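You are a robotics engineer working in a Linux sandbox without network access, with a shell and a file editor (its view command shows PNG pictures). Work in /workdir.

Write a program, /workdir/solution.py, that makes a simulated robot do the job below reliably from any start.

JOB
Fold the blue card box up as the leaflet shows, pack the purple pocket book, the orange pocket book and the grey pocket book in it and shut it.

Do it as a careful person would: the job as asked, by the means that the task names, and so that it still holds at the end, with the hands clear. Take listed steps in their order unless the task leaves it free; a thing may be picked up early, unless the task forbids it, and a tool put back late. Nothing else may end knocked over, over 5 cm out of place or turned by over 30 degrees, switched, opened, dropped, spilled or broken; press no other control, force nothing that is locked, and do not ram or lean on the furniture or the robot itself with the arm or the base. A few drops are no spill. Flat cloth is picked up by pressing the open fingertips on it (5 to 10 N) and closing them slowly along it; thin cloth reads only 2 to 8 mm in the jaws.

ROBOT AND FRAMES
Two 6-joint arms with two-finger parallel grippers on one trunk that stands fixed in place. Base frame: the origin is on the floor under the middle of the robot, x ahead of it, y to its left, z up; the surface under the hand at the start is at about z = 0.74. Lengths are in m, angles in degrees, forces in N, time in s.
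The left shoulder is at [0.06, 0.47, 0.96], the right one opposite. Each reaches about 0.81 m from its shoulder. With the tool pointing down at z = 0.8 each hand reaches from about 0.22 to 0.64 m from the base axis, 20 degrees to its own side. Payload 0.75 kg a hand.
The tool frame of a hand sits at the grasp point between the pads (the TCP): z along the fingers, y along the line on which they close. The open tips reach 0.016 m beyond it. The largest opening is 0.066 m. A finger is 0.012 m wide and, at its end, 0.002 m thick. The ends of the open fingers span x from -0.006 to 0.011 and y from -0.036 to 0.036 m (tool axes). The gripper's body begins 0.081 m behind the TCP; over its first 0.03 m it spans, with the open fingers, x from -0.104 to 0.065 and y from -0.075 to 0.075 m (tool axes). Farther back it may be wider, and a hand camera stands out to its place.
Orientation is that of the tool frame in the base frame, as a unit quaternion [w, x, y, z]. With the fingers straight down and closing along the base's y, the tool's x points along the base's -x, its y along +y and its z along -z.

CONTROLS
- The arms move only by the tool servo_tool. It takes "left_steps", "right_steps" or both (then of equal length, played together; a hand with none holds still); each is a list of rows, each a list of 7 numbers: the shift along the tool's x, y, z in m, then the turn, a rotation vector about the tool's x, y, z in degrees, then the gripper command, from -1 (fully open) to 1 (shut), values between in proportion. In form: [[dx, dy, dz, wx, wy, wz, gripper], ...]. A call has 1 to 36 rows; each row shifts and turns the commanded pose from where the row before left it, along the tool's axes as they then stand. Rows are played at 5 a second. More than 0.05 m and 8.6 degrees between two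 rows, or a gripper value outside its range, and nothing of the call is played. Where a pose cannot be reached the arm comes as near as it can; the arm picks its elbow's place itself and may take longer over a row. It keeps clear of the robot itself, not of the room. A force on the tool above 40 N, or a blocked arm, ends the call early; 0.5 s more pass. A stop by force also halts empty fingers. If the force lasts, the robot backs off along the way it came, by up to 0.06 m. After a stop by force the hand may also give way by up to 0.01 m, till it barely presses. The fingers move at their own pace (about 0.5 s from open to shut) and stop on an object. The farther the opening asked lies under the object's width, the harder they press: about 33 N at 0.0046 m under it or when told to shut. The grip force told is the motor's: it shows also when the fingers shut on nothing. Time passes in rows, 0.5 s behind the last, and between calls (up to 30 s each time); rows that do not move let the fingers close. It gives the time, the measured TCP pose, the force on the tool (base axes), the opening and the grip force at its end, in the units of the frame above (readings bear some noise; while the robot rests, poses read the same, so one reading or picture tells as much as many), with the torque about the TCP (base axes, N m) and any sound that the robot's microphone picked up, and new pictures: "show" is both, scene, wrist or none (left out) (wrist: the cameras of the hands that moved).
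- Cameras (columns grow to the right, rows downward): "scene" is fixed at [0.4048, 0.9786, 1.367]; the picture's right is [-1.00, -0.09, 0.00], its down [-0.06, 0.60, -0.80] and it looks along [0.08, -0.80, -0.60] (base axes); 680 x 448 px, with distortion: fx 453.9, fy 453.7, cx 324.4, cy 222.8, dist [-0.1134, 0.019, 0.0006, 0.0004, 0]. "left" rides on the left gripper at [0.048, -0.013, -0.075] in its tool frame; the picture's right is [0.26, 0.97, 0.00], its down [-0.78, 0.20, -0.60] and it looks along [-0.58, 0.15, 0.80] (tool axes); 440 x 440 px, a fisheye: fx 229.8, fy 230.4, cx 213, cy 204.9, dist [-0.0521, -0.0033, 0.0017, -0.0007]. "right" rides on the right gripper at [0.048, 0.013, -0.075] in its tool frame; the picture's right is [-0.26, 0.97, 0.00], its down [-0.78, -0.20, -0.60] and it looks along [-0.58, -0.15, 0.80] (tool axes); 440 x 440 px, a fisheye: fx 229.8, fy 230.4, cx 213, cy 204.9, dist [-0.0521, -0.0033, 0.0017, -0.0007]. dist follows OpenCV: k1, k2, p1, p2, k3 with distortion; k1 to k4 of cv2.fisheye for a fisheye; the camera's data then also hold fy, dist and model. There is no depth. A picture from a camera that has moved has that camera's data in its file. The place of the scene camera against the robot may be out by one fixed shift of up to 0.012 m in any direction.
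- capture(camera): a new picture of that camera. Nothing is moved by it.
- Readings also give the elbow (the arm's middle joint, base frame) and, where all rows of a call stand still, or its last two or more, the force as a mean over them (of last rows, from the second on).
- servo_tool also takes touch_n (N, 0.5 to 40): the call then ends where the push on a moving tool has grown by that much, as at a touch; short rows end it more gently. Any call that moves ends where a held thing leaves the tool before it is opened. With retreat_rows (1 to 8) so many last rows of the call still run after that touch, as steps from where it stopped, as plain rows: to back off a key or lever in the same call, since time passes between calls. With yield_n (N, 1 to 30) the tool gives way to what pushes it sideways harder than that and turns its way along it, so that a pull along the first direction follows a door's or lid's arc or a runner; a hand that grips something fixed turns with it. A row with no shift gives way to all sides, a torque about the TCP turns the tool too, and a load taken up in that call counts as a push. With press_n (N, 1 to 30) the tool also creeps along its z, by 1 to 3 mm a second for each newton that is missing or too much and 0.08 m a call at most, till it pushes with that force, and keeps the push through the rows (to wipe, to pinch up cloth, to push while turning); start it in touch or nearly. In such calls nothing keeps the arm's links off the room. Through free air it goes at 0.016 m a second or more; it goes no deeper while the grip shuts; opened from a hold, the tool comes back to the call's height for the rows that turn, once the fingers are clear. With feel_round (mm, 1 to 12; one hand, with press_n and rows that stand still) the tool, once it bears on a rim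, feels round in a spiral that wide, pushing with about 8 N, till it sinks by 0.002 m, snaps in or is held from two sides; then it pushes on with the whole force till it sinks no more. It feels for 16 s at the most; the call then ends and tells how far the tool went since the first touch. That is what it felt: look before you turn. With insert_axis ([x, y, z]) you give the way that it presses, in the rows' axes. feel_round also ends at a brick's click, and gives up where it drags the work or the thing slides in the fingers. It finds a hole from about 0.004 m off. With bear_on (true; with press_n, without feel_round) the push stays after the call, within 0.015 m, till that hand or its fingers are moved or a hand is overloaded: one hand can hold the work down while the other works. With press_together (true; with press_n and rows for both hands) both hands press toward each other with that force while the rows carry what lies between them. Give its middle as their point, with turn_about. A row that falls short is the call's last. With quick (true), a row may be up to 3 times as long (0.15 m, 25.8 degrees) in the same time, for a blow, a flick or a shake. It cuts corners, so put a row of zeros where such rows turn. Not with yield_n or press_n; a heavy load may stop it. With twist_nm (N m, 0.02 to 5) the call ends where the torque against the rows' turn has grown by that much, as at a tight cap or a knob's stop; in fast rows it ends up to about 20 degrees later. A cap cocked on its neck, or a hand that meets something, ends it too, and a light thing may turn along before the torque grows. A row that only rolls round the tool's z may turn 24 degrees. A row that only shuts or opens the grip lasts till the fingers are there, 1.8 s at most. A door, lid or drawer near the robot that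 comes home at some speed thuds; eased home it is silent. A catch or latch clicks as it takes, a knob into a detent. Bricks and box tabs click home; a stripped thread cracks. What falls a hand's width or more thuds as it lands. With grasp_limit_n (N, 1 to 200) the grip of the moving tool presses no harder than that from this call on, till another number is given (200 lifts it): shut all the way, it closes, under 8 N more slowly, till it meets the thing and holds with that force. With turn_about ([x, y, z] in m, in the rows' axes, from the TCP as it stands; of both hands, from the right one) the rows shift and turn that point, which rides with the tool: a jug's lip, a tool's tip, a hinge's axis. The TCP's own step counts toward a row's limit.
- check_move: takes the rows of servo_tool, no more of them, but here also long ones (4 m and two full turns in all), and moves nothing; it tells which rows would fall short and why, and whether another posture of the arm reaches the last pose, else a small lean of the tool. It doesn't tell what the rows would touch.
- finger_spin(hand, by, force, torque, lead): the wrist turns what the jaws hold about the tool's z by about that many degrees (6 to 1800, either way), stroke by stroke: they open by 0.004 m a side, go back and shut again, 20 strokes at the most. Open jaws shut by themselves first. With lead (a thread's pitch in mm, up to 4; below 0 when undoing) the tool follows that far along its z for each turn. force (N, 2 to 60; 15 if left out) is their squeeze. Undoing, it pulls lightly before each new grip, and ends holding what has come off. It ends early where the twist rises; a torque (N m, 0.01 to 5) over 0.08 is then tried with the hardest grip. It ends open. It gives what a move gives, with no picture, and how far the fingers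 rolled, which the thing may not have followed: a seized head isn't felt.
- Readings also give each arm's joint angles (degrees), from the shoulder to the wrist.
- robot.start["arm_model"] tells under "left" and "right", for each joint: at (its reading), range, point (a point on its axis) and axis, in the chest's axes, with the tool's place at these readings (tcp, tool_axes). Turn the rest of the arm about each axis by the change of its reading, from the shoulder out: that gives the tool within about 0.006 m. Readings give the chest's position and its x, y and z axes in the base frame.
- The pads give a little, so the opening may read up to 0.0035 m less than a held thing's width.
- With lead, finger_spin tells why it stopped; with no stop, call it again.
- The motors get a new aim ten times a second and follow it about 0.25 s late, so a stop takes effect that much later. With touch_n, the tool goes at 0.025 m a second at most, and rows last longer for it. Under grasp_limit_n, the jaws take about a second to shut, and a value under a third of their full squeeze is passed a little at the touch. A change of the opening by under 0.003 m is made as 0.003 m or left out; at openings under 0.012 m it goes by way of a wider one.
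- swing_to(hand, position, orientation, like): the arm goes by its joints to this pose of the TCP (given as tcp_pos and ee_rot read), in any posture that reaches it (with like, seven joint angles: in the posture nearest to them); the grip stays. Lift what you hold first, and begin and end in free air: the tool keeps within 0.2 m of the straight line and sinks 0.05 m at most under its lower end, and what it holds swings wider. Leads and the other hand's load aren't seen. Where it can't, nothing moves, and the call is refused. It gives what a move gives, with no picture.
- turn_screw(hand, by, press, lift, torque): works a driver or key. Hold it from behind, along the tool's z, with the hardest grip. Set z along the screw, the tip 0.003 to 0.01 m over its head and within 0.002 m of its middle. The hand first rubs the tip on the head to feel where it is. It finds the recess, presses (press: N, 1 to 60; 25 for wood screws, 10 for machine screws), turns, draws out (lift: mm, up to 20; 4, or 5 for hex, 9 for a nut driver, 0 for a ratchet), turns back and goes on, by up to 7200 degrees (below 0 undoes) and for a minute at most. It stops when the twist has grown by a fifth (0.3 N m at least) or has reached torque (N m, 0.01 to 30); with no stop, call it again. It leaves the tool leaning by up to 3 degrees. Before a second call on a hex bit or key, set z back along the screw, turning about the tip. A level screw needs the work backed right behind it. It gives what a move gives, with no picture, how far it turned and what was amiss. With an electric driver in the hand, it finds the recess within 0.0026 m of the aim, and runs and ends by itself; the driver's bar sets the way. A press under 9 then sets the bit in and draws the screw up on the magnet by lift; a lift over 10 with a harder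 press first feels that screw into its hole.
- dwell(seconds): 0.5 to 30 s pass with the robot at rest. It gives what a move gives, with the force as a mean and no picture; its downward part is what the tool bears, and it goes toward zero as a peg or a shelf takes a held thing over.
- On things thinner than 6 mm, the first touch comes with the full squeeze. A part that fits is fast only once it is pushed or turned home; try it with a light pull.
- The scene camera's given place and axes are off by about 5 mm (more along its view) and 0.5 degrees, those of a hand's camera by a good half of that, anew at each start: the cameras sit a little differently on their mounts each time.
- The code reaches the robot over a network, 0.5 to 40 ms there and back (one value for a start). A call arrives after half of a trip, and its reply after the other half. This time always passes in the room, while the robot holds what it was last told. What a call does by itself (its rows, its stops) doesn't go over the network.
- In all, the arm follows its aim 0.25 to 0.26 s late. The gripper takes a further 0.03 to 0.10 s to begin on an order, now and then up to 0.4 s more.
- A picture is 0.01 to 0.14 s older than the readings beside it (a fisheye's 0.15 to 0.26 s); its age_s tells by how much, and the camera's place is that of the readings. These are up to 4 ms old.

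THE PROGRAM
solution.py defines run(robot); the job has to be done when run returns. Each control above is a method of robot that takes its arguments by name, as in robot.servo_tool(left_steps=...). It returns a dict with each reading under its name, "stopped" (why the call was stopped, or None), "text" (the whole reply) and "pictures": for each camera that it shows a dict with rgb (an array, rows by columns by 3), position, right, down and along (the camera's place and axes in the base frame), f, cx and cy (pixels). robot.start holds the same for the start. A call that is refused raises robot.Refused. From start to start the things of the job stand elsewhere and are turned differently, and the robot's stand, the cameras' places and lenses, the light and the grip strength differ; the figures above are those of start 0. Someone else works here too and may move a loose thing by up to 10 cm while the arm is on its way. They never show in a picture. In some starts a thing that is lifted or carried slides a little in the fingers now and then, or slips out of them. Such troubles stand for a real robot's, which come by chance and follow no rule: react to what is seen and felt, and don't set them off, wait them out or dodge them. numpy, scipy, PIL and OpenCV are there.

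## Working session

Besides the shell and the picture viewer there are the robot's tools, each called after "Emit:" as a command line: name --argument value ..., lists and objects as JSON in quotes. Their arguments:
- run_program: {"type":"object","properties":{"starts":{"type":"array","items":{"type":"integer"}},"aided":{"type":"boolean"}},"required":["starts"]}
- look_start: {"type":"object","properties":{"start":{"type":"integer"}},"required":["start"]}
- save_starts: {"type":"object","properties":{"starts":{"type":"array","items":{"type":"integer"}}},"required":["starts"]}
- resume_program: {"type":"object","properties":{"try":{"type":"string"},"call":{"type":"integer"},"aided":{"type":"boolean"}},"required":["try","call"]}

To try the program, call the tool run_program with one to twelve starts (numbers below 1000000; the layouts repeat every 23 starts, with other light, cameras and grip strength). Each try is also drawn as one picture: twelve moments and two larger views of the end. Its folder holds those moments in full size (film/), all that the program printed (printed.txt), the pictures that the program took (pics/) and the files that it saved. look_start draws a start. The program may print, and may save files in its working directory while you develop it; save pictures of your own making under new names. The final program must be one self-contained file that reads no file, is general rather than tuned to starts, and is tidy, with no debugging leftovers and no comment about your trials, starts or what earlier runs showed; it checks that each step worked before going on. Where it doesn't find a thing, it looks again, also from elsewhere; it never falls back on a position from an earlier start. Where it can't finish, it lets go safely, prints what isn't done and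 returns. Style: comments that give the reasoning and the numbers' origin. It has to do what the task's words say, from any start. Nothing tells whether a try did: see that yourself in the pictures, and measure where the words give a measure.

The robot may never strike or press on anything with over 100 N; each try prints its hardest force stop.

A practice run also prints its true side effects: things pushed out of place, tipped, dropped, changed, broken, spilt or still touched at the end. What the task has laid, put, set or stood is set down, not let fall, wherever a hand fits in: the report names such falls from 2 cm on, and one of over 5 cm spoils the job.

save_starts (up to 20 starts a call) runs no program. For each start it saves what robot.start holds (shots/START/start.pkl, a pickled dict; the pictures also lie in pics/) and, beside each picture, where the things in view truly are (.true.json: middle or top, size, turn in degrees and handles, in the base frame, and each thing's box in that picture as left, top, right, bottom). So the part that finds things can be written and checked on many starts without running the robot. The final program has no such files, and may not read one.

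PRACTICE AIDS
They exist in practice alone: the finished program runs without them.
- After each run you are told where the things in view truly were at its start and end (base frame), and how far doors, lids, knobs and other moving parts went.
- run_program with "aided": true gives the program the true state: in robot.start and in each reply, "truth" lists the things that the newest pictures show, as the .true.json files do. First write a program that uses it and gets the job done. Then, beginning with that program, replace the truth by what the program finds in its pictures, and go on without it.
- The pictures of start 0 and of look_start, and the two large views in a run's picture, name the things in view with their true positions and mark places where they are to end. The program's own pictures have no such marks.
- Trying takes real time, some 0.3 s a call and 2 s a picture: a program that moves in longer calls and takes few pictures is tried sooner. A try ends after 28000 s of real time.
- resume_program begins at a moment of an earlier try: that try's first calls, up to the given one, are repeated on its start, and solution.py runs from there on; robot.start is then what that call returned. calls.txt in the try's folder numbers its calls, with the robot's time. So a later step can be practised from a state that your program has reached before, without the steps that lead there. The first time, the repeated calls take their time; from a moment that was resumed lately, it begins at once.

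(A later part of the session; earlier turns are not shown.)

Emit:
run_program --starts '[95,118,104,113,107,102]' --aided true

```text
start 95: the program ran to its end; ended at 1915 s after 1112 calls; force stops 0; side effects: none; picture: runs/102_start95/film.png
truly, at the start (base frame, m): blue card box middle [0.443, 0.251, 0.741], turned -75.0 degrees; purple pocket book middle [0.375, 0.045, 0.748], turned 65.0 degrees; blue card box inside top [0.445, 0.251, 0.743], turned -75.0 degrees; orange pocket book middle [0.491, 0.015, 0.748], turned 159.0 degrees; grey pocket book middle [0.587, -0.202, 0.748], turned 128.0 degrees; letter i block middle [0.343, -0.133, 0.752], turned -86.0 degrees; blue card box front wall middle [0.358, 0.227, 0.741], turned to -0.0 degrees (shut 90.0, open 0.0); blue card box wall top middle [0.332, 0.22, 0.741], turned to -0.0 degrees (shut 90.0, open 0.0); blue card box inner wall middle [0.306, 0.213, 0.741], turned to -0.0 degrees (shut 90.0, open 0.0); blue card box left front ear middle [0.322, 0.353, 0.741], turned to -0.0 degrees (shut 90.0, open 0.0); blue card box right front ear middle [0.391, 0.101, 0.741], turned to -0.0 degrees (shut 90.0, open 0.0); blue card box left side middle [0.409, 0.377, 0.741], turned to 0.0 degrees (shut 90.0, open 0.0); blue card box right side middle [0.478, 0.125, 0.741], turned to 0.0 degrees (shut 90.0, open 0.0); blue card box back wall middle [0.528, 0.274, 0.741], turned to -0.0 degrees (shut 90.0, open 0.0); blue card box left back ear middle [0.493, 0.4, 0.741], turned to 0.0 degrees (shut 90.0, open 0.0); blue card box right back ear middle [0.562, 0.148, 0.741], turned to 0.0 degrees (shut 90.0, open 0.0)
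truly, at the end (base frame, m): blue card box inside top [0.416, 0.198, 0.743], turned -70.0 degrees; blue card box left lid wing middle [0.383, 0.295, 0.77], turned to 89.0 degrees (shut 90.0, open 0.0); blue card box left side middle [0.377, 0.296, 0.766], turned to 91.0 degrees (shut 90.0, open 0.0); blue card box lid middle [0.421, 0.2, 0.788], turned to 94.4 degrees (shut 90.0, open 0.0); blue card box wall top middle [0.357, 0.176, 0.789], turned to 94.9 degrees (shut 90.0, open 0.0); blue card box inner wall middle [0.361, 0.177, 0.765], turned to 84.7 degrees (shut 90.0, open 0.0); blue card box front wall middle [0.354, 0.175, 0.766], turned to 89.5 degrees (shut 90.0, open 0.0); blue card box back wall middle [0.475, 0.22, 0.766], turned to 87.5 degrees (shut 90.0, open 0.0); iron type frame middle [0.614, -0.459, 0.75], turned -95.0 degrees; letter r block middle [0.568, -0.304, 0.752], turned -94.0 degrees; letter i block middle [0.344, -0.13, 0.752], turned -86.0 degrees
truly, parts that move: blue card box front wall turns from 90 (shut) to 0 (open) degrees: -0 at the start, -0.1 to 90.3 on the way, 89.5 at the end; blue card box wall top turns from 90 (shut) to 0 (open) degrees: -0 at the start, -0 to 137 on the way, 94.9 at the end; blue card box inner wall turns from 90 (shut) to 0 (open) degrees: -0 at the start, -1.1 to 109.7 on the way, 84.7 at the end; blue card box left front ear turns from 90 (shut) to 0 (open) degrees: -0 at the start, -68.6 to 149.9 on the way, 89.6 at the end; blue card box right front ear turns from 90 (shut) to 0 (open) degrees: -0 at the start, -71.8 to 151.9 on the way, 89.6 at the end; blue card box left side turns from 90 (shut) to 0 (open) degrees: 0 at the start, 0 to 157.8 on the way, 91 at the end; blue card box right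 side turns from 90 (shut) to 0 (open) degrees: 0 at the start, 0 to 158.8 on the way, 90.6 at the end; blue card box back wall turns from 90 (shut) to 0 (open) degrees: -0 at the start, -0.8 to 90.5 on the way, 87.5 at the end

start 118: the program ran to its end; ended at 1979 s after 1172 calls; force stops 0; side effects: none; picture: runs/102_start118/film.png
truly, at the start (base frame, m): blue card box middle [0.443, 0.251, 0.741], turned -75.0 degrees; purple pocket book middle [0.375, 0.045, 0.748], turned 65.0 degrees; blue card box inside top [0.445, 0.251, 0.743], turned -75.0 degrees; orange pocket book middle [0.491, 0.015, 0.748], turned 159.0 degrees; grey pocket book middle [0.587, -0.202, 0.748], turned 128.0 degrees; letter i block middle [0.343, -0.133, 0.752], turned -86.0 degrees; blue card box left side middle [0.409, 0.377, 0.741], turned to 0.0 degrees (shut 90.0, open 0.0); blue card box left back ear middle [0.493, 0.4, 0.741], turned to 0.0 degrees (shut 90.0, open 0.0); blue card box back wall middle [0.528, 0.274, 0.741], turned to -0.0 degrees (shut 90.0, open 0.0); blue card box left front ear middle [0.322, 0.353, 0.741], turned to -0.0 degrees (shut 90.0, open 0.0); blue card box front wall middle [0.358, 0.227, 0.741], turned to -0.0 degrees (shut 90.0, open 0.0); blue card box left lid wing middle [0.579, 0.412, 0.741], turned to 0.0 degrees (shut 90.0, open 0.0); blue card box right front ear middle [0.391, 0.101, 0.741], turned to -0.0 degrees (shut 90.0, open 0.0); blue card box wall top middle [0.332, 0.22, 0.741], turned to -0.0 degrees (shut 90.0, open 0.0); blue card box lid middle [0.608, 0.296, 0.741], turned to -0.0 degrees (shut 90.0, open 0.0); blue card box inner wall middle [0.306, 0.213, 0.741], turned to -0.0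 degrees (shut 90.0, open 0.0)
truly, at the end (base frame, m): blue card box inside top [0.412, 0.229, 0.743], turned -76.0 degrees; blue card box left lid wing middle [0.39, 0.329, 0.77], turned to 88.7 degrees (shut 90.0, open 0.0); blue card box left side middle [0.384, 0.331, 0.766], turned to 90.7 degrees (shut 90.0, open 0.0); blue card box wall top middle [0.351, 0.213, 0.789], turned to 94.9 degrees (shut 90.0, open 0.0); blue card box lid middle [0.417, 0.23, 0.788], turned to 94.1 degrees (shut 90.0, open 0.0); blue card box lid flap middle [0.359, 0.215, 0.767], turned to 84.9 degrees (shut 90.0, open 0.0); blue card box front wall middle [0.348, 0.212, 0.766], turned to 89.5 degrees (shut 90.0, open 0.0); blue card box inner wall middle [0.355, 0.214, 0.765], turned to 84.9 degrees (shut 90.0, open 0.0); blue card box back wall middle [0.473, 0.244, 0.766], turned to 87.5 degrees (shut 90.0, open 0.0); letter r block middle [0.568, -0.304, 0.752], turned -94.0 degrees; iron type frame middle [0.614, -0.459, 0.75], turned -95.0 degrees; letter i block middle [0.343, -0.133, 0.752], turned -86.0 degrees
truly, parts that move: blue card box left side turns from 90 (shut) to 0 (open) degrees: 0 at the start, 0 to 156.4 on the way, 90.7 at the end; blue card box left back ear turns from 90 (shut) to 0 (open) degrees: 0 at the start, -64.1 to 150.4 on the way, 89.5 at the end; blue card box back wall turns from 90 (shut) to 0 (open) degrees: -0 at the start, -0.6 to 90.5 on the way, 87.5 at the end; blue card box left front ear turns from 90 (shut) to 0 (open) degrees: -0 at the start, -64.1 to 149.8 on the way, 89.6 at the end; blue card box front wall turns from 90 (shut) to 0 (open) degrees: -0 at the start, -3.1 to 90.5 on the way, 89.5 at the end; blue card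 box left lid wing turns from 90 (shut) to 0 (open) degrees: 0 at the start, 0 to 155.1 on the way, 88.7 at the end; blue card box right front ear turns from 90 (shut) to 0 (open) degrees: -0 at the start, -68.6 to 145.9 on the way, 89.6 at the end; blue card box wall top turns from 90 (shut) to 0 (open) degrees: -0 at the start, -0.1 to 137.4 on the way, 94.9 at the end

start 104: the program ran to its end; ended at 1758 s after 1037 calls; force stops 0; side effects: none; picture: runs/102_start104/film.png
truly, at the start (base frame, m): blue card box middle [0.349, 0.143, 0.741], turned -82.0 degrees; purple pocket book middle [0.408, -0.212, 0.748], turned 55.0 degrees; blue card box inside top [0.351, 0.144, 0.743], turned -82.0 degrees; orange pocket book middle [0.516, -0.07, 0.748], turned 139.0 degrees; grey pocket book middle [0.327, -0.466, 0.748], turned -54.0 degrees; blue card box front wall middle [0.261, 0.131, 0.741], turned to -0.0 degrees (shut 90.0, open 0.0); blue card box wall top middle [0.234, 0.128, 0.741], turned to -0.0 degrees (shut 90.0, open 0.0); blue card box back wall middle [0.436, 0.155, 0.741], turned to -0.0 degrees (shut 90.0, open 0.0); blue card box right side middle [0.367, 0.014, 0.741], turned to 0.0 degrees (shut 90.0, open 0.0); letter i block middle [0.278, -0.211, 0.752], turned -85.0 degrees; blue card box inner wall middle [0.208, 0.124, 0.741], turned to -0.0 degrees (shut 90.0, open 0.0); blue card box right front ear middle [0.278, 0.002, 0.741], turned to -0.0 degrees (shut 90.0, open 0.0); blue card box left side middle [0.331, 0.273, 0.741], turned to 0.0 degrees (shut 90.0, open 0.0); blue card box right back ear middle [0.453, 0.026, 0.741], turned to 0.0 degrees (shut 90.0, open 0.0); blue card box left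 front ear middle [0.242, 0.26, 0.741], turned to -0.0 degrees (shut 90.0, open 0.0); blue card box left back ear middle [0.418, 0.284, 0.741], turned to 0.0 degrees (shut 90.0, open 0.0)
truly, at the end (base frame, m): blue card box inside top [0.344, 0.192, 0.743], turned -74.0 degrees; blue card box left lid wing middle [0.32, 0.291, 0.769], turned to 90.2 degrees (shut 90.0, open 0.0); blue card box left side middle [0.314, 0.294, 0.766], turned to 90.6 degrees (shut 90.0, open 0.0); letter r block middle [0.508, -0.376, 0.752], turned -93.0 degrees; blue card box lid middle [0.349, 0.193, 0.787], turned to 94.9 degrees (shut 90.0, open 0.0); letter i block middle [0.278, -0.211, 0.752], turned -85.0 degrees; blue card box wall top middle [0.283, 0.175, 0.789], turned to 94.3 degrees (shut 90.0, open 0.0); blue card box back wall middle [0.405, 0.209, 0.766], turned to 87.5 degrees (shut 90.0, open 0.0); blue card box lid flap middle [0.291, 0.177, 0.765], turned to 84.7 degrees (shut 90.0, open 0.0); blue card box inner wall middle [0.287, 0.176, 0.765], turned to 84.8 degrees (shut 90.0, open 0.0); iron type frame middle [0.558, -0.529, 0.75], turned -94.0 degrees; blue card box front wall middle [0.28, 0.174, 0.766], turned to 89.4 degrees (shut 90.0, open 0.0); star block middle [0.578, -0.38, 0.752], turned -92.0 degrees
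truly, parts that move: blue card box front wall turns from 90 (shut) to 0 (open) degrees: -0 at the start, -0.1 to 90.5 on the way, 89.4 at the end; blue card box wall top turns from 90 (shut) to 0 (open) degrees: -0 at the start, -0 to 142.6 on the way, 94.3 at the end; blue card box back wall turns from 90 (shut) to 0 (open) degrees: -0 at the start, -0.6 to 90.5 on the way, 87.5 at the end; blue card box right side turns from 90 (shut) to 0 (open) degrees: 0 at the start, 0 to 158.2 on the way, 90.3 at the end; blue card box inner wall turns from 90 (shut) to 0 (open) degrees: -0 at the start, -0.8 to 108.7 on the way, 84.8 at the end; blue card box right front ear turns from 90 (shut) to 0 (open) degrees: -0 at the start, -69.6 to 152.5 on the way, 89.6 at the end; blue card box left side turns from 90 (shut) to 0 (open) degrees: 0 at the start, 0 to 157.4 on the way, 90.6 at the end; blue card box right back ear turns from 90 (shut) to 0 (open) degrees: 0 at the start, -69.5 to 150.9 on the way, 89.4 at the end

start 113: the program ran to its end; ended at 1695 s after 979 calls; force stops 0; side effects: none; picture: runs/102_start113/film.png
truly, at the start (base frame, m): blue card box middle [0.499, 0.335, 0.741], turned 107.0 degrees; purple pocket book middle [0.458, -0.039, 0.748], turned 88.0 degrees; blue card box inside top [0.497, 0.335, 0.743], turned 107.0 degrees; orange pocket book middle [0.578, 0.107, 0.748], turned 177.0 degrees; grey pocket book middle [0.358, -0.144, 0.748], turned 144.0 degrees; letter i block middle [0.282, 0.027, 0.752], turned -88.0 degrees; blue card box left lid wing middle [0.367, 0.17, 0.741], turned to 0.0 degrees (shut 90.0, open 0.0); blue card box right side middle [0.461, 0.46, 0.741], turned to 0.0 degrees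 (shut 90.0, open 0.0); blue card box right back ear middle [0.377, 0.435, 0.741], turned to 0.0 degrees (shut 90.0, open 0.0); blue card box left back ear middle [0.452, 0.185, 0.741], turned to 0.0 degrees (shut 90.0, open 0.0); blue card box back wall middle [0.414, 0.309, 0.741], turned to -0.0 degrees (shut 90.0, open 0.0); blue card box lid flap middle [0.259, 0.263, 0.741], turned to 0.0 degrees (shut 90.0, open 0.0); letter r block middle [0.503, -0.149, 0.752], turned -96.0 degrees; blue card box right front ear middle [0.547, 0.486, 0.741], turned to -0.0 degrees (shut 90.0, open 0.0); blue card box right lid wing middle [0.297, 0.399, 0.741], turned to 0.0 degrees (shut 90.0, open 0.0); blue card box front wall middle [0.583, 0.361, 0.741], turned to -0.0 degrees (shut 90.0, open 0.0)
truly, at the end (base frame, m): blue card box middle [0.34, 0.218, 0.741], turned -72.0 degrees; blue card box inside top [0.342, 0.219, 0.743], turned -72.0 degrees; blue card box left lid wing middle [0.314, 0.316, 0.77], turned to 93.6 degrees (shut 90.0, open 0.0); blue card box left side middle [0.308, 0.319, 0.766], turned to 91.1 degrees (shut 90.0, open 0.0); blue card box lid middle [0.347, 0.221, 0.788], turned to 94.4 degrees (shut 90.0, open 0.0); blue card box wall top middle [0.282, 0.199, 0.789], turned to 94.9 degrees (shut 90.0, open 0.0); blue card box back wall middle [0.402, 0.239, 0.766], turned to 87.5 degrees (shut 90.0, open 0.0); blue card box lid flap middle [0.29, 0.202, 0.766], turned to 84.7 degrees (shut 90.0, open 0.0); blue card box inner wall middle [0.286, 0.201, 0.765], turned to 84.8 degrees (shut 90.0, open 0.0); blue card box front wall middle [0.279, 0.198, 0.766], turned to 89.4 degrees (shut 90.0, open 0.0); iron type frame middle [0.546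, -0.305, 0.75], turned -97.0 degrees
truly, parts that move: blue card box left lid wing turns from 90 (shut) to 0 (open) degrees: 0 at the start, 0 to 161.8 on the way, 93.6 at the end; blue card box right side turns from 90 (shut) to 0 (open) degrees: 0 at the start, 0 to 157.3 on the way, 89.8 at the end; blue card box right back ear turns from 90 (shut) to 0 (open) degrees: 0 at the start, -66.8 to 150.1 on the way, 89.4 at the end; blue card box left back ear turns from 90 (shut) to 0 (open) degrees: 0 at the start, -71.5 to 152.8 on the way, 89.5 at the end; blue card box back wall turns from 90 (shut) to 0 (open) degrees: -0 at the start, -0.7 to 90.5 on the way, 87.5 at the end; blue card box lid flap turns from 90 (shut) to 0 (open) degrees: 0 at the start, 0 to 105.4 on the way, 84.7 at the end; blue card box right front ear turns from 90 (shut) to 0 (open) degrees: -0 at the start, -66.8 to 146.5 on the way, 89.6 at the end; blue card box right lid wing turns from 90 (shut) to 0 (open) degrees: 0 at the start, 0 to 159.8 on the way, 91.8 at the end

start 107: the program ran to its end; ended at 77 s after 42 calls; force stops 0; side effects: none; picture: runs/102_start107/film.png
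truly, at the start (base frame, m): blue card box middle [0.377, 0.317, 0.741], turned -68.0 degrees; purple pocket book middle [0.536, -0.058, 0.748], turned -52.0 degrees; blue card box inside top [0.378, 0.318, 0.743], turned -68.0 degrees; orange pocket book middle [0.344, -0.131, 0.748], turned -32.0 degrees; grey pocket book middle [0.377, 0.072, 0.748], turned -61.0 degrees; letter i block middle [0.295, -0.025, 0.752], turned -82.0 degrees; blue card box front wall middle [0.295, 0.284, 0.741], turned to -0.0 degrees (shut 90.0, open 0.0); blue card box wall top middle [0.269, 0.274, 0.741], turned to -0.0 degrees (shut 90.0, open 0.0); blue card box inner wall middle [0.244, 0.264, 0.741], turned to -0.0 degrees (shut 90.0, open 0.0); blue card box left side middle [0.328, 0.439, 0.741], turned to 0.0 degrees (shut 90.0, open 0.0); blue card box back wall middle [0.459, 0.35, 0.741], turned to -0.0 degrees (shut 90.0, open 0.0); blue card box left front ear middle [0.245, 0.405, 0.741], turned to -0.0 degrees (shut 90.0, open 0.0); blue card box right side middle [0.425, 0.196, 0.741], turned to 0.0 degrees (shut 90.0, open 0.0); blue card box right front ear middle [0.342, 0.163, 0.741], turned to -0.0 degrees (shut 90.0, open 0.0); blue card box left back ear middle [0.41, 0.471, 0.741], turned to 0.0 degrees (shut 90.0, open 0.0); blue card box right back ear middle [0.507, 0.228, 0.741], turned to 0.0 degrees (shut 90.0, open 0.0)
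truly, at the end (base frame, m): blue card box middle [0.377, 0.317, 0.741], turned -68.0 degrees; purple pocket book middle [0.536, -0.058, 0.748], turned -52.0 degrees; blue card box inside top [0.378, 0.318, 0.743], turned -68.0 degrees; orange pocket book middle [0.344, -0.131, 0.748], turned -32.0 degrees; grey pocket book middle [0.377, 0.072, 0.748], turned -61.0 degrees; iron type frame middle [0.592, -0.328, 0.75], turned -91.0 degrees; blue card box left side middle [0.328, 0.439, 0.741], turned to 0.0 degrees (shut 90.0, open 0.0); blue card box left front ear middle [0.245, 0.405, 0.741], turned to -0.0 degrees (shut 90.0, open 0.0); blue card box left back ear middle [0.41, 0.471, 0.741], turned to 0.0 degrees (shut 90.0, open 0.0); letter r block middle [0.534, -0.177, 0.752], turned -89.0 degrees; star block middle [0.604, -0.178, 0.752], turned -88.0 degrees; spacing bar middle [0.722, -0.329, 0.748], turned -90.0 degrees; blue card box front wall middle [0.295, 0.284, 0.741], turned to -0.0 degrees (shut 90.0, open 0.0); blue card box wall top middle [0.269, 0.274, 0.741], turned to -0.0 degrees (shut 90.0, open 0.0); blue card box inner wall middle [0.244, 0.264, 0.741], turned to -0.0 degrees (shut 90.0, open 0.0); blue card box left lid wing middle [0.494, 0.493, 0.741], turned to 0.0 degrees (shut 90.0, open 0.0)
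truly, parts that move: blue card box front wall turns from 90 (shut) to 0 (open) degrees: -0 at the start, -0 to -0 on the way, -0 at the end; blue card box wall top turns from 90 (shut) to 0 (open) degrees: -0 at the start, -0 to -0 on the way, -0 at the end; blue card box inner wall turns from 90 (shut) to 0 (open) degrees: -0 at the start, -0 to -0 on the way, -0 at the end; blue card box left side turns from 90 (shut) to 0 (open) degrees: 0 at the start, 0 to 0 on the way, 0 at the end; blue card box back wall turns from 90 (shut) to 0 (open) degrees: -0 at the start, -0 to -0 on the way, -0 at the end; blue card box left front ear turns from 90 (shut) to 0 (open) degrees: -0 at the start, -0 to -0 on the way, -0 at the end; blue card box right side turns from 90 (shut) to 0 (open) degrees: 0 at the start, 0 to 0 on the way, 0 at the end; blue card box right front ear turns from 90 (shut) to 0 (open) degrees: -0 at the start, -0 to -0 on the way, -0 at the end
EXC

start 102: the program ran to its end; ended at 1815 s after 1070 calls; force stops 0; side effects: none; picture: runs/102_start102/film.png
truly, at the start (base frame, m): blue card box middle [0.531, 0.305, 0.741], turned 73.0 degrees; purple pocket book middle [0.433, -0.047, 0.748], turned 16.0 degrees; blue card box inside top [0.529, 0.306, 0.743], turned 73.0 degrees; orange pocket book middle [0.427, -0.205, 0.748], turned 86.0 degrees; grey pocket book middle [0.473, 0.087, 0.748], turned 65.0 degrees; blue card box back wall middle [0.446, 0.331, 0.741], turned to -0.0 degrees (shut 90.0, open 0.0); blue card box lid middle [0.367, 0.356, 0.741], turned to -0.0 degrees (shut 90.0, open 0.0); blue card box right lid wing middle [0.4, 0.471, 0.741], turned to 0.0 degrees (shut 90.0, open 0.0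); blue card box lid flap middle [0.292, 0.379, 0.741], turned to 0.0 degrees (shut 90.0, open 0.0); blue card box right back ear middle [0.485, 0.456, 0.741], turned to 0.0 degrees (shut 90.0, open 0.0); blue card box left lid wing middle [0.329, 0.242, 0.741], turned to 0.0 degrees (shut 90.0, open 0.0); blue card box left back ear middle [0.408, 0.207, 0.741], turned to 0.0 degrees (shut 90.0, open 0.0); letter i block middle [0.305, -0.087, 0.752], turned -81.0 degrees; blue card box right side middle [0.569, 0.43, 0.741], turned to 0.0 degrees (shut 90.0, open 0.0); blue card box left side middle [0.492, 0.181, 0.741], turned to 0.0 degrees (shut 90.0, open 0.0); blue card box front wall middle [0.615, 0.279, 0.741], turned to -0.0 degrees (shut 90.0, open 0.0)
truly, at the end (base frame, m): blue card box inside top [0.313, 0.178, 0.743], turned -59.0 degrees; blue card box left lid wing middle [0.262, 0.267, 0.772], turned to 89.2 degrees (shut 90.0, open 0.0); blue card box left side middle [0.257, 0.268, 0.766], turned to 91.4 degrees (shut 90.0, open 0.0); blue card box lid middle [0.317, 0.181, 0.789], turned to 92.7 degrees (shut 90.0, open 0.0); blue card box back wall middle [0.367, 0.211, 0.766], turned to 87.4 degrees (shut 90.0, open 0.0); blue card box wall top middle [0.259, 0.146, 0.789], turned to 94.6 degrees (shut 90.0, open 0.0); blue card box lid flap middle [0.266, 0.15, 0.77], turned to 86.8 degrees (shut 90.0, open 0.0); blue card box inner wall middle [0.262, 0.148, 0.765], turned to 84.6 degrees (shut 90.0, open 0.0); blue card box front wall middle [0.256, 0.144, 0.766], turned to 89.4 degrees (shut 90.0, open 0.0); iron type frame middle [0.604, -0.388, 0.75], turned -90.0 degrees; letter r block middle [0.545, -0.238, 0.752], turned -89.0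 degrees
truly, parts that move: blue card box back wall turns from 90 (shut) to 0 (open) degrees: -0 at the start, -0.7 to 90.5 on the way, 87.4 at the end; blue card box lid turns from 90 (shut) to 0 (open) degrees: -0 at the start, -0.1 to 92.7 on the way, 92.7 at the end; blue card box right lid wing turns from 90 (shut) to 0 (open) degrees: 0 at the start, 0 to 156.1 on the way, 89.3 at the end; blue card box lid flap turns from 90 (shut) to 0 (open) degrees: 0 at the start, 0 to 110.8 on the way, 86.8 at the end; blue card box right back ear turns from 90 (shut) to 0 (open) degrees: 0 at the start, -68 to 151.9 on the way, 89.4 at the end; blue card box left lid wing turns from 90 (shut) to 0 (open) degrees: 0 at the start, -0.1 to 154.4 on the way, 89.2 at the end; blue card box left back ear turns from 90 (shut) to 0 (open) degrees: 0 at the start, -71.8 to 151.5 on the way, 89.5 at the end; blue card box right side turns from 90 (shut) to 0 (open) degrees: 0 at the start, 0 to 157.6 on the way, 89.8 at the end
```

```bash
cd /workdir && python3 fin.py; cat runs/102_start107/out.txt | cut -c1-200; grep -n "carry\|slide\|pushed\|arm was\|not in\|checkp" runs/102_start95/out.txt | cut -c1-100 | tr '\n' ';'; for d in runs/102*; do echo $d $(grep -c " see " $d/out.txt) $(grep " see " $d/out.txt | grep -o " [a-z]*[-+][0-9][0-9]\+" | tr -d '\n'); done
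```

```text
2298 lines; (120, 0) (130, 0) (140, 0) (150, 0)
#19 left 8 16 0.8 [ 0.   -0.11  0.18  0.38 -0.06 -0.06] [ 46.99  -8.89 -70.79]
#37 right 8 3 1.5 [-0.01 -0.21 -0.21  1.76 -0.81  9.07] [ 51.14   7.68 -74.53]
#37 turns [ 0.6  -0.31] 1.1433055409929074
#42 Traceback (most recent call last):
  File "solution.py", line 2375, in run
    try: main(robot)
         ~~~~^^^^^^^
  File "solution.py", line 2433, in main
    f(J); J.mark(name)
    ~^^^
  File "solution.py", line 1186, in find_things
    cameras += self.find_books(PACKING_ORDER)
               ~~~~~~~~~~~~~~~^^^^^^^^^^^^^^^
  File "solution.py", line 1204, in find_books
    views = self.scan(shift)
  File "solution.py", line 1196, in scan
    arm.go(T, max(200, self.headroom()), WIDE)
    ~~~~~~^^^^^^^^^^^^^^^^^^^^^^^^^^^^^^^^^^^^
  File "solution.py", line 465, in go
    self.travel(self.raised(goal, height), opening)
    ~~~~~~~~~~~^^^^^^^^^^^^^^^^^^^^^^^^^^^^^^^^^^^^
  File "solution.py", line 445, in travel
    self.follow([(T, opening) for T in stops[1:] + [goal]], speed=48, turn_speed=8.4)
    ~~~~~~~~~~~^^^^^^^^^^^^^^^^^^^^^^^^^^^^^^^^^^^^^^^^^^^^^^^^^^^^^^^^^^^^^^^^^^^^^^
  File "solution.py", line 377, in follow
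    raise Stopped("the %s arm fell short of a pose" % self.name)
<run_path>.Stopped: the right arm fell short of a pose

7:#65 checkpoint found;19:#131 checkpoint left side;21:#142 carry left gap 0.0 h 40 1 tilt [ 0. 25.];22:#142 the book is not in the jaws;27:#167 carry right gap 53.2 h 40 1 tilt [ 0. -5.];45:#281 checkpoint right side;46:#281 checkpoint sides;55:#305 slide [421.04 264.8 ] -64;77:#370 checkpoint ears;100:#500 checkpoint front;101:#500 slide [388.92 220.48] -103;105:#531 carry right gap 53.2 h 40 1 tilt [ 0. -5.];125:#588 checkpoint rolled;128:#599 checkpoint locked;129:#599 slide [392.37 268.03] -102;132:#623 carry right gap 0.4 h 40 1 tilt [ 0. -5.];133:#623 the book is not in the jaws;135:#636 carry right gap 53.2 h 40 1 tilt [ 0. -5.];138:#659 carry left gap 53.2 h 40 4 tilt [0. 0.];139:#661 the left arm was stopped in row 6 (left hand): the held thing left the tool; the commanded ;142:#676 carry left gap 53.2 h 40 4 tilt [0. 0.];146:#701 carry left gap 53.2 h 40 4 tilt [0. 5.];150:#734 carry right gap 53.2 h 40 1 tilt [ 0. -5.];153:#756 carry left gap 53.2 h 40 4 tilt [0. 0.];157:#789 checkpoint packed;158:#789 slide [363.12 313.23] -103;176:#876 slide [358.44 264.56] -65;188:#944 slide [352.89 244.99] -63;198:#999 slide [353.35 241.99] -62;203:#1028 checkpoint flap;204:#1028 slide [345.97 175.68] -69;227:#1107 pushed 65;229:#1110 checkpoint shut;runs/102_start102 49 rfe-20 rbe-20 lfe-18 lbe-18 -42 -40 -43 -42 -42 -43 -42 -42 -42 -43 -46 -47 -47 -45 -45 -44 -44 -43 -57 -59 -59
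runs/102_start104 49 -82 -82 -82 -89 -91 -93 -94 rfe-19 rbe-19 -94 -95 -95 -95 -95 -94 -94 -96 -96 -95 -95 -97 -97 -96 -96 -96 -96 -95 -95 -95 -95 -96 -118 -118 -118 -118 -118 -118 -120 -122 -122 -118 -118 -89 -89 -88 -89 -89 -89 -75 -75 -74
runs/102_start107 0
runs/102_start113 46 lfe-17 lbe-17 -111 -103 -103 -103 -103 -103 -104 -104 -104 -104 -103 -105 -105 -103 -103 -81 -80 -80 -72 -72 -72
runs/102_start118 52 -75 -75 -75 -74 -76 -78 -79 rfe-18 rbe-18 -79 -80 -80 -86 -86 -71 -71 -71 -74 -74 -73 -73 -73 -73 -74 -74 -74 -73 -74 -73 -73 -73 -101 wt-11 iw+10 -101 -101 -101 -101 -100 -100 -100 -100 -100 -103 -103 -103 -102 -102 -72 -71 -70 -70 -70 -76 -76 -76
runs/102_start95 49 -75 -75 -75 -77 -78 -78 rfe-18 rbe-18 -79 -79 -79 -80 -80 -65 -67 -67 -68 -68 -68 -68 -67 -67 -67 -66 -66 -67 -103 wt-10 -103 -103 -103 -103 -103 -103 -103 -103 -103 -106 -106 -104 -104 -66 -65 -18 fl-43 -64 -64 -63 -62 -62 -62 -69 -69 -70
```

```bash
cd /workdir; ls; wc -l src/*.py; cat src/20_arm.py
```

```text
L.py
bi.py
bk.py
cam.py
cs.py
dev
dr.py
dr2.py
dr3.py
dr4.py
ds.py
e1.py
e2.py
e3.py
e4.py
e5.py
ed.py
fin.py
fin0.py
fin1.py
fit0.py
fit1.py
fit2.py
fit3.py
fit4.py
fit5.py
fl.py
fl2.py
fm.py
fs.py
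idfit.py
idfit2.py
idfit3.py
kfit.py
lf.py
mg.py
mk.py
mk_all.sh
mock.py
mv.py
o.py
o.sh
ov.py
pics
ro.py
runs
rv.py
sheet.py
shots
sl.py
solution.py
sp.py
src
src_old
st.py
start0
t1.py
t2.py
t3.py
t4.py
t5.py
t6.py
t7.py
t8.py
tb.py
tc.py
tm.py
tr.py
v
vw.py
w1.py
w10.py
w2.py
w3.py
w4.py
w5.py
w6.py
w7.py
w8.py
w9.py
   154 src/10_base.py
   345 src/20_arm.py
    66 src/30_cam.py
    83 src/35_box.py
   150 src/40_blank.py
    88 src/45_books.py
   201 src/50_survey.py
   249 src/60_bench.py
   328 src/65_move.py
   453 src/70_fold.py
   201 src/75_pack.py
    22 src/90_run.py
  2340 total
# ------------------------------------------------------------------------------------------ arms

# Link lengths and joint ranges as robot.start["arm_model"] gives them. The upper arm is cranked.
UPPER_ARM, CRANK, FOREARM, HAND = 305.85, 11.227, 300.0, 199.7
JOINT_MIN = vec(-175, -104, 2, -175, -105, -175)
JOINT_MAX = vec(175, 70, 178, 175, 126, 175)
STRETCHED = 604.2    # from shoulder to wrist with the elbow bent by 20 degrees
WIDE, NARROW = 66.0, 12.5    # the largest opening, and the least to which the jaws go directly
# The middle of a fingertip's end in the tool frame, and the corner of it that the camera sees,
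# which lies 1.8 mm outside the gripping face.
TIP = vec(2.3, 0, 16.5)
TIP_CORNER = vec(7.4, 1.8, 17.0)
# Friction makes each joint rest some way behind its command, at the shoulder the more so under load.
# The joints also sag under the arm's weight and give way to a push at the fingertips. These figures
# (degrees, and degrees per N m) are the measured differences between commands and readings.
PLAY = vec(0.12, 0.05, 0.38, 0.2, 0.26, 0.2)
PLAY_PER_LOAD = vec(0, 0.09, 0, 0, 0, 0)
SAG_PER_LOAD = vec(0, 0.1, 0.1, 0.3, 0.3, 0)
GIVE = vec(0.5, 0.22, 0.25, 0.6, 0.6, 0)

DOWN = axes(-Z, Y)


def tool_at(point, R, local=TIP):
    """The tool pose with orientation R that puts a point of the tool at a given place."""
    return pose(R, np.asarray(point, float) - R @ local)


def finger(side, opening, margin=0):
    """Points round a finger, in the tool frame. It grows wider and thicker towards the hand."""
    return np.array([(TIP[0] + x * (7 + 22 * u + margin), side * (opening / 2 + y), TIP[2] + margin - 97 * u)
                     for u in np.linspace(0, 1, 5) for x in (-1, 1) for y in (-margin, 3 + 39 * u + margin)])


def filled(grid):
    return grid.reshape(len(grid), -1).T


# The gripper's body with its camera, the rail on which the fingers run, and the wrist, from the
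# robot's description: first their corners, then points all through them.
BODY = np.array([(x, y, z) for x in (-104, 65) for y in (-30, 30) for z in (-70, -111)]
                + [(x, y, -95) for x in (-12, 12) for y in (-77, 77)]
                + [(x, y, -230) for x in (-40, 40) for y in (-40, 40)])
HAND_POINTS = np.vstack([finger(-1, WIDE), finger(1, WIDE), BODY])
HAND_SOLID = np.vstack([finger(-1, 0), finger(1, 0),
                        filled(np.mgrid[-104:66:13, -24:25:12, -111:-69:13.6]),
                        filled(np.mgrid[-12:13:12, -77:78:11, -111:-94:16]),
                        filled(np.mgrid[-40:41:20, -40:41:20, -270:-110:20])])
# The robot's own stand reaches this far forward and this high.
STAND_FRONT, STAND_TOP = 180.0, 845.0


def hands_apart(A, B):
    """The room between two hands."""
    return cdist(apply(A, HAND_SOLID), apply(B, HAND_SOLID)).min()


class Arm:
    """One arm: its kinematics, the errors of its readings, and moves that allow for friction."""

    def __init__(self, link, name):
        self.link, self.name = link, name
        self.sign = 1 if name == "right" else -1
        self.shoulder = vec(60, -470 * self.sign, 960)
        self.offsets = np.zeros(6)      # true joint angles minus their readings
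        self.bias = np.zeros((2, 6))    # lag not yet in the model, moving down and moving up
        self.opening = link.reply[name + "_opening"] * 1000
        self.take_stock()
        picture = link.robot.start["pictures"][name]
        self.given_mount = inverse(self.forward(self.reading())) @ Camera(picture).pose
        self.mount = self.given_mount

    def take_stock(self):
        """Reckon the robot's command, on which all rows build. At the start and after a stop, it is
        the pose from which the arm has just settled."""
        self.aim = self.reading()                  # the joint readings that the last row was to bring
        self.heading = vec(0, 0.4, 0.4, 0, 0, 0)   # the way each joint last moved
        self.checks = 0                            # how often this reckoning has been checked since
        self.command = self.aim - self.lag(self.aim)
        self.sent = self.forward(self.command)

    def chain(self, q):
        """The tool's pose, the elbow, the wrist and the six joint axes."""
        turret = rot_z(self.sign * q[0])
        elbow = self.shoulder + UPPER_ARM * (turret @ rot_y(q[1] + CRANK))[:, 2]
        forearm = turret @ rot_y(q[1] + q[2])
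        wrist = elbow + FOREARM * forearm[:, 2]
        rolled = forearm @ rot_z(self.sign * q[3])
        R = rolled @ rot_y(q[4]) @ rot_z(self.sign * q[5])
        joint_axes = np.array([self.sign * Z, turret[:, 1], turret[:, 1],
                               self.sign * forearm[:, 2], rolled[:, 1], self.sign * R[:, 2]])
        return pose(R, wrist + HAND * R[:, 2]), elbow, wrist, joint_axes

    def forward(self, q):
        return self.chain(q)[0]

    def joints(self, T, near=None):
        """Joint angles for a tool pose, elbow up; None if it is too far away."""
        w = T[:3, 3] - HAND * T[:3, 2] - self.shoulder
        d = np.linalg.norm(w)
        if not 20 < d < UPPER_ARM + FOREARM - 0.1:
            return None
        yaw, slope = atan2(w[1], w[0]), atan2(np.hypot(w[0], w[1]), w[2])
        upper = slope - acos((UPPER_ARM**2 + d * d - FOREARM**2) / (2 * UPPER_ARM * d))
        fore = slope + acos((FOREARM**2 + d * d - UPPER_ARM**2) / (2 * FOREARM * d))
        M = (rot_z(yaw) @ rot_y(fore)).T @ T[:3, :3]
        pitch = acos(M[2, 2])
        roll, spin = self.sign * atan2(M[1, 2], M[0, 2]), self.sign * atan2(M[2, 1], -M[2, 0])
        first = [self.sign * yaw, upper - CRANK, fore - upper + CRANK]
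        options = [vec(*first, roll, pitch, spin), vec(*first, roll + 180, -pitch, spin + 180)]
        if near is None:
            return options[0]
        return min((near + wrap(q - near) for q in options), key=lambda q: np.abs(q - near).sum())

    def ease(self, poses):
        """The room, in degrees or mm, that is left at the tightest pose of a path; below 0 it fails."""
        room, q = np.inf, None
        for T in poses:
            q = self.joints(T, q)
            if q is None:
                return -100.0
            hand = apply(T, HAND_POINTS)
            stand = np.maximum(hand[:, 0] - STAND_FRONT, hand[:, 2] - STAND_TOP).min()
            # The elbow and the wrist also keep away from their stretched, singular postures.
            room = min(room, stand, *(q - JOINT_MIN), *(JOINT_MAX - q), q[2] - 20, q[4] - 12)
            if room < 0:
                break
        return room

    def reading(self):
        """The joint readings, sharpened with the TCP position, which is told more finely."""
        reply = self.link.reply
        q = np.delete(np.array(reply[self.name + "_joint angles"], float), 2)
        T, elbow, wrist, joint_axes = self.chain(q)
        pivots = np.array([self.shoulder, self.shoulder, elbow, wrist, wrist, wrist])
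        J = np.radians(np.cross(joint_axes, T[:3, 3] - pivots)).T
        miss = np.array(reply[self.name + "_tcp_pos"]) * 1000 - T[:3, 3]
        return q + np.linalg.solve(J.T @ J + 4 * np.eye(6), J.T @ miss)

    def pose(self):
        """Where the tool truly is."""
        return self.forward(self.reading() + self.offsets)

    def gap(self):
        return self.link.reply[self.name + "_opening"] * 1000

    def holds_book(self):
        """Only a book keeps jaws that were told to shut this far apart."""
        return self.opening == 0 and self.gap() > 45

    def holds_card(self):
        """Between the soft pads, one layer of the 3 mm card reads about 2 mm."""
        return 1 < self.gap() < 4

    def lag(self, q, push=(0, 0, 0)):
        """Reading minus command for joints that have come to rest while the fingertips push with a force."""
        T, elbow, wrist, joint_axes = self.chain(q)
        pivots = np.array([self.shoulder, self.shoulder, elbow, wrist, wrist, wrist])
        contact = (joint_axes * np.cross(apply(T, TIP) - pivots, -vec(*push) / 1000)).sum(1)
        load = np.zeros(6)
        # Upper arm, forearm and hand: rough masses in kg, their centres, the joints that bear them.
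        for mass, centre, n in ((0.8, 0.3 * self.shoulder + 0.7 * elbow, 2),
                                (0.75, 0.45 * elbow + 0.55 * wrist, 3),
                                (0.9, wrist + T[:3, :3] @ vec(-20, 0, 80), 6)):
            load[:n] += (joint_axes * np.cross(centre - pivots, -0.00981 * mass * Z)).sum(1)[:n]
        bias = self.bias[0] * (1 - self.heading) / 2 + self.bias[1] * (1 + self.heading) / 2
        friction = self.heading * (PLAY + PLAY_PER_LOAD * np.abs(load + contact))
        return SAG_PER_LOAD * load + GIVE * contact - friction + bias

    def commands(self, stops, speed, turn_speed, push):
        """Joint and grip commands that take the true tool through (pose, opening) stops.

        Speeds are per row."""
        here, steps = self.forward(self.aim + self.offsets), []
        for goal, opening in stops:
            self.opening = self.opening if opening is None else opening
            distance, angle = apart(here, goal)
            count = int(max(1, np.ceil(distance / speed - 0.01), np.ceil(angle / turn_speed - 0.01)))
            for n in range(1, count + 1):
                q = self.joints(blend(here, goal, n / count), self.aim + self.offsets)
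                if q is None:
                    raise Failed("a pose is out of the %s arm's reach" % self.name)
                change = q - self.offsets - self.aim
                # A joint that has next to nothing to do stays put, held by its friction.
                moves = np.abs(change) > 0.05
                self.heading = np.where(moves, np.sign(change), self.heading)
                self.aim = self.aim + change * moves
                steps.append((self.aim - self.lag(self.aim, push), self.grip()))
            here = goal
        return steps

    def grip(self):
        return float(np.clip(1 - 2 * self.opening / WIDE, -1, 1))

    def rows_to(self, command, grip):
        """The robot rounds each row to 0.1 mm and 0.01 degrees; unless that is tracked, the command drifts."""
        self.command, goal, rows = command, self.forward(command), []
        distance, angle = apart(self.sent, goal)
        # A row may go 50 mm and 8.6 degrees at most.
        for parts in np.arange(max(1, np.ceil(distance / 49), np.ceil(angle / 8.5)), 0, -1):
            step = inverse(self.sent) @ blend(self.sent, goal, 1 / parts)
            shift, turn = step[:3, 3].round(1), turn_of(step[:3, :3]).round(2)
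            self.sent = self.sent @ pose(rot(turn), shift)
            rows.append([float(v) for v in (*shift / 1000, *turn, grip)])
        return rows

    def follow(self, stops, speed=30.0, turn_speed=6.0, rest=0, push=(0, 0, 0), **options):
        """Play a path through (pose, opening) stops while the fingertips push with a force."""
        holding, steps = self.holds_book(), self.commands(stops, speed, turn_speed, push)
        steps += steps[-1:] * rest
        while steps:
            rows, done = [], []
            for count, step in enumerate(steps):
                # A call takes 36 rows, and a step may need up to three.
                if len(rows) > 33:
                    break
                rows += self.rows_to(*step)
                done += [count + 1] * (len(rows) - len(done))
            reply = self.link.call("servo_tool", **{self.name + "_steps": rows}, **options)
            stopped = reply["stopped"]
            if not stopped and "out of reach" in reply["text"]:
                self.take_stock()
                raise Stopped("the %s arm fell short of a pose" % self.name)
            if stopped:
                planned = self.aim, self.heading
                self.take_stock()
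                if "left the tool" not in stopped or holding:
                    raise Stopped("the %s arm was %s" % (self.name, stopped))
                # Card that slides off a finger also ends a call, which does no harm: the path goes on from that row.
                self.aim, self.heading = planned
                row = re.search(r"row (\d+)", stopped)
                done = done[:int(row.group(1))] if row else done
            steps = steps[done[-1]:]

    def learn_lag(self):
        """After moves through free air, the mean error belongs to the reckoned command and the rest to the lag."""
        q = self.reading()
        self.checks += 1
        self.command = self.command + (q - self.command - self.lag(q)) / self.checks
        self.sent = self.forward(self.command)
        left = np.clip(q - self.command - self.lag(q), -0.5, 0.5)
        for j, way in enumerate(self.heading):
            if way:
                self.bias[int(way > 0), j] += 0.6 * left[j]
                self.bias[int(way < 0), j] += 0.15 * left[j]
        self.aim = q

    def move(self, goal, opening=None, within=None, **options):
        """Go straight to a pose; with `within`, correct until the fingertips are that near."""
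        # The last stretch is slow, or the joints overshoot and stick anywhere within their play.
        here = self.forward(self.aim + self.offsets)
        distance, angle = apart(here, goal)
        share = 1 / max(distance / 3, angle / 0.7, 1)
        ease = [(blend(here, goal, 1 - n * share), opening) for n in (4, 1) if n * share < 1]
        self.follow(ease + [(goal, opening)], **options)
        self.learn_lag()
        for _ in range(4 if within else 0):
            if np.linalg.norm(apply(self.pose(), TIP) - apply(goal, TIP)) < within:
                break
            self.follow([(goal, None)])
            self.learn_lag()

    def here(self):
        """The pose that the last move was to bring."""
        return self.forward(self.aim + self.offsets)

    def raised(self, T, height):
        """A pose lifted until its fingertips are this far over the table, and drawn in if too far out."""
        T = up(max(0, TABLE + height - apply(T, TIP)[2])) @ T
        wrist = T[:3, 3] - HAND * T[:3, 2] - self.shoulder
        excess = np.hypot(*wrist[:2]) - np.sqrt(STRETCHED ** 2 - wrist[2] ** 2)
        return pose(p=-max(0, excess) * unit(wrist * (1, 1, 0))) @ T

    def rise(self, height, opening=None):
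        if opening or apply(self.here(), TIP)[2] < TABLE + height - 1:
            self.follow([(self.raised(self.here(), min(h, height)), opening) for h in np.arange(60, height + 60, 60)])

    def travel(self, goal, opening=None):
        """Swing to a pose joint by joint, the fingertips never below the lower end of the way."""
        here = self.here()
        start, end = self.aim + self.offsets, self.joints(goal)
        if end is None:
            raise Failed("a pose is out of the %s arm's reach" % self.name)
        floor = min(apply(here, TIP)[2], apply(goal, TIP)[2]) - TABLE
        stops = [here]
        for u in np.linspace(0, 1, 141):
            T = self.raised(self.forward(start + (end - start) * u), floor)
            distance, angle = apart(stops[-1], T)
            if distance > 35 or angle > 5.5:
                stops.append(T)
        self.follow([(T, opening) for T in stops[1:] + [goal]], speed=48, turn_speed=8.4)

    def view_pose(self, target, distance, across):
        """The most upright pose that puts a point in the picture's clear part, beyond the fingers.

        The jaws lie along `across`; None if there is no such pose."""
        tangent = unit(np.cross(target - self.shoulder, Z))
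        for lean in range(0, 51, 10):
            options = [tool_at(target, rot(tangent * lean) @ axes(-Z, way * np.asarray(across)), vec(8, 0, distance))
                       for way in (1, -1)]
            options = [T for T in options if self.ease([T]) > 5]
            if options:
                return min(options, key=lambda T: np.abs(self.joints(T) - self.aim).max())
        return None

    def go(self, goal, height, opening=None):
        """Rise to a height over the table, unless the goal is near, and swing to above the goal."""
        here = self.here()
        if apart(here, goal)[1] > 12 or np.linalg.norm((apply(here, TIP) - apply(goal, TIP))[:2]) > 12:
            self.rise(height)
            self.travel(self.raised(goal, height), opening)

    def park(self):
        """High in front of its own shoulder the arm is out of the other's way."""
        self.go(tool_at((280, self.shoulder[1], TABLE + 280), DOWN), 200)

    def look(self):
        """A picture from the hand's camera, placed where the calibration puts it."""
        # The picture is up to 0.26 s old, so the arm first comes fully to rest.
        reply = self.link.call("servo_tool", show="wrist", **{self.name + "_steps": [[0.0] * 6 + [self.grip()]]})
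        camera = Camera(reply["pictures"][self.name])
        camera.joints = self.reading()
        camera.opening = reply[self.name + "_opening"] * 1000
        camera.pose = self.pose() @ self.mount
        # In strong light the fingers look brown, so they are blacked out.
        camera.rgb = camera.raw.copy()
        for side in (-1, 1):
            pixels = camera.project(finger(side, camera.opening, 3), self.mount)
            cv2.fillConvexPoly(camera.rgb, cv2.convexHull(pixels.astype(np.int32)), (0, 0, 0))
        return camera


class Link:
    """The robot's calls, keeping the latest readings and counting the clicks that are heard."""

    def __init__(self, robot):
        self.robot, self.reply, self.clicks = robot, robot.start, 0

    def call(self, control, **arguments):
        reply = getattr(self.robot, control)(**arguments)
        self.reply = {**self.reply, **reply}
        self.clicks += sum(sounds.count("click") for sounds in re.findall("heard:.*", reply["text"]))
        return reply
```

```bash
cd /workdir; ls runs | tail -12; cat runs/102_start107/out.txt | tail -40; ls runs/102_start107; tail -8 runs/102_start107/calls.txt | cut -c1-300
```

```text
099_start96
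099_start97
099_start98
099_start99
100_start95
101_start95
102_start102
102_start104
102_start107
102_start113
102_start118
102_start95
#19 left 8 16 0.8 [ 0.   -0.11  0.18  0.38 -0.06 -0.06] [ 46.99  -8.89 -70.79]
#37 right 8 3 1.5 [-0.01 -0.21 -0.21  1.76 -0.81  9.07] [ 51.14   7.68 -74.53]
#37 turns [ 0.6  -0.31] 1.1433055409929074
#42 Traceback (most recent call last):
  File "solution.py", line 2375, in run
    try: main(robot)
         ~~~~^^^^^^^
  File "solution.py", line 2433, in main
    f(J); J.mark(name)
    ~^^^
  File "solution.py", line 1186, in find_things
    cameras += self.find_books(PACKING_ORDER)
               ~~~~~~~~~~~~~~~^^^^^^^^^^^^^^^
  File "solution.py", line 1204, in find_books
    views = self.scan(shift)
  File "solution.py", line 1196, in scan
    arm.go(T, max(200, self.headroom()), WIDE)
    ~~~~~~^^^^^^^^^^^^^^^^^^^^^^^^^^^^^^^^^^^^
  File "solution.py", line 465, in go
    self.travel(self.raised(goal, height), opening)
    ~~~~~~~~~~~^^^^^^^^^^^^^^^^^^^^^^^^^^^^^^^^^^^^
  File "solution.py", line 445, in travel
    self.follow([(T, opening) for T in stops[1:] + [goal]], speed=48, turn_speed=8.4)
    ~~~~~~~~~~~^^^^^^^^^^^^^^^^^^^^^^^^^^^^^^^^^^^^^^^^^^^^^^^^^^^^^^^^^^^^^^^^^^^^^^
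  File "solution.py", line 377, in follow
    raise Stopped("the %s arm fell short of a pose" % self.name)
<run_path>.Stopped: the right arm fell short of a pose

calls.txt
film
film.png
log.pkl
out.txt
pics
printed.txt
solution.py
states.pkl
35 60.5 s servo_tool
36 63.2 s servo_tool
37 64.0 s servo_tool
38 67.2 s servo_tool
39 67.9 s servo_tool
40 74.3 s servo_tool
41 75.0 s servo_tool
42 76.7 s servo_tool
```

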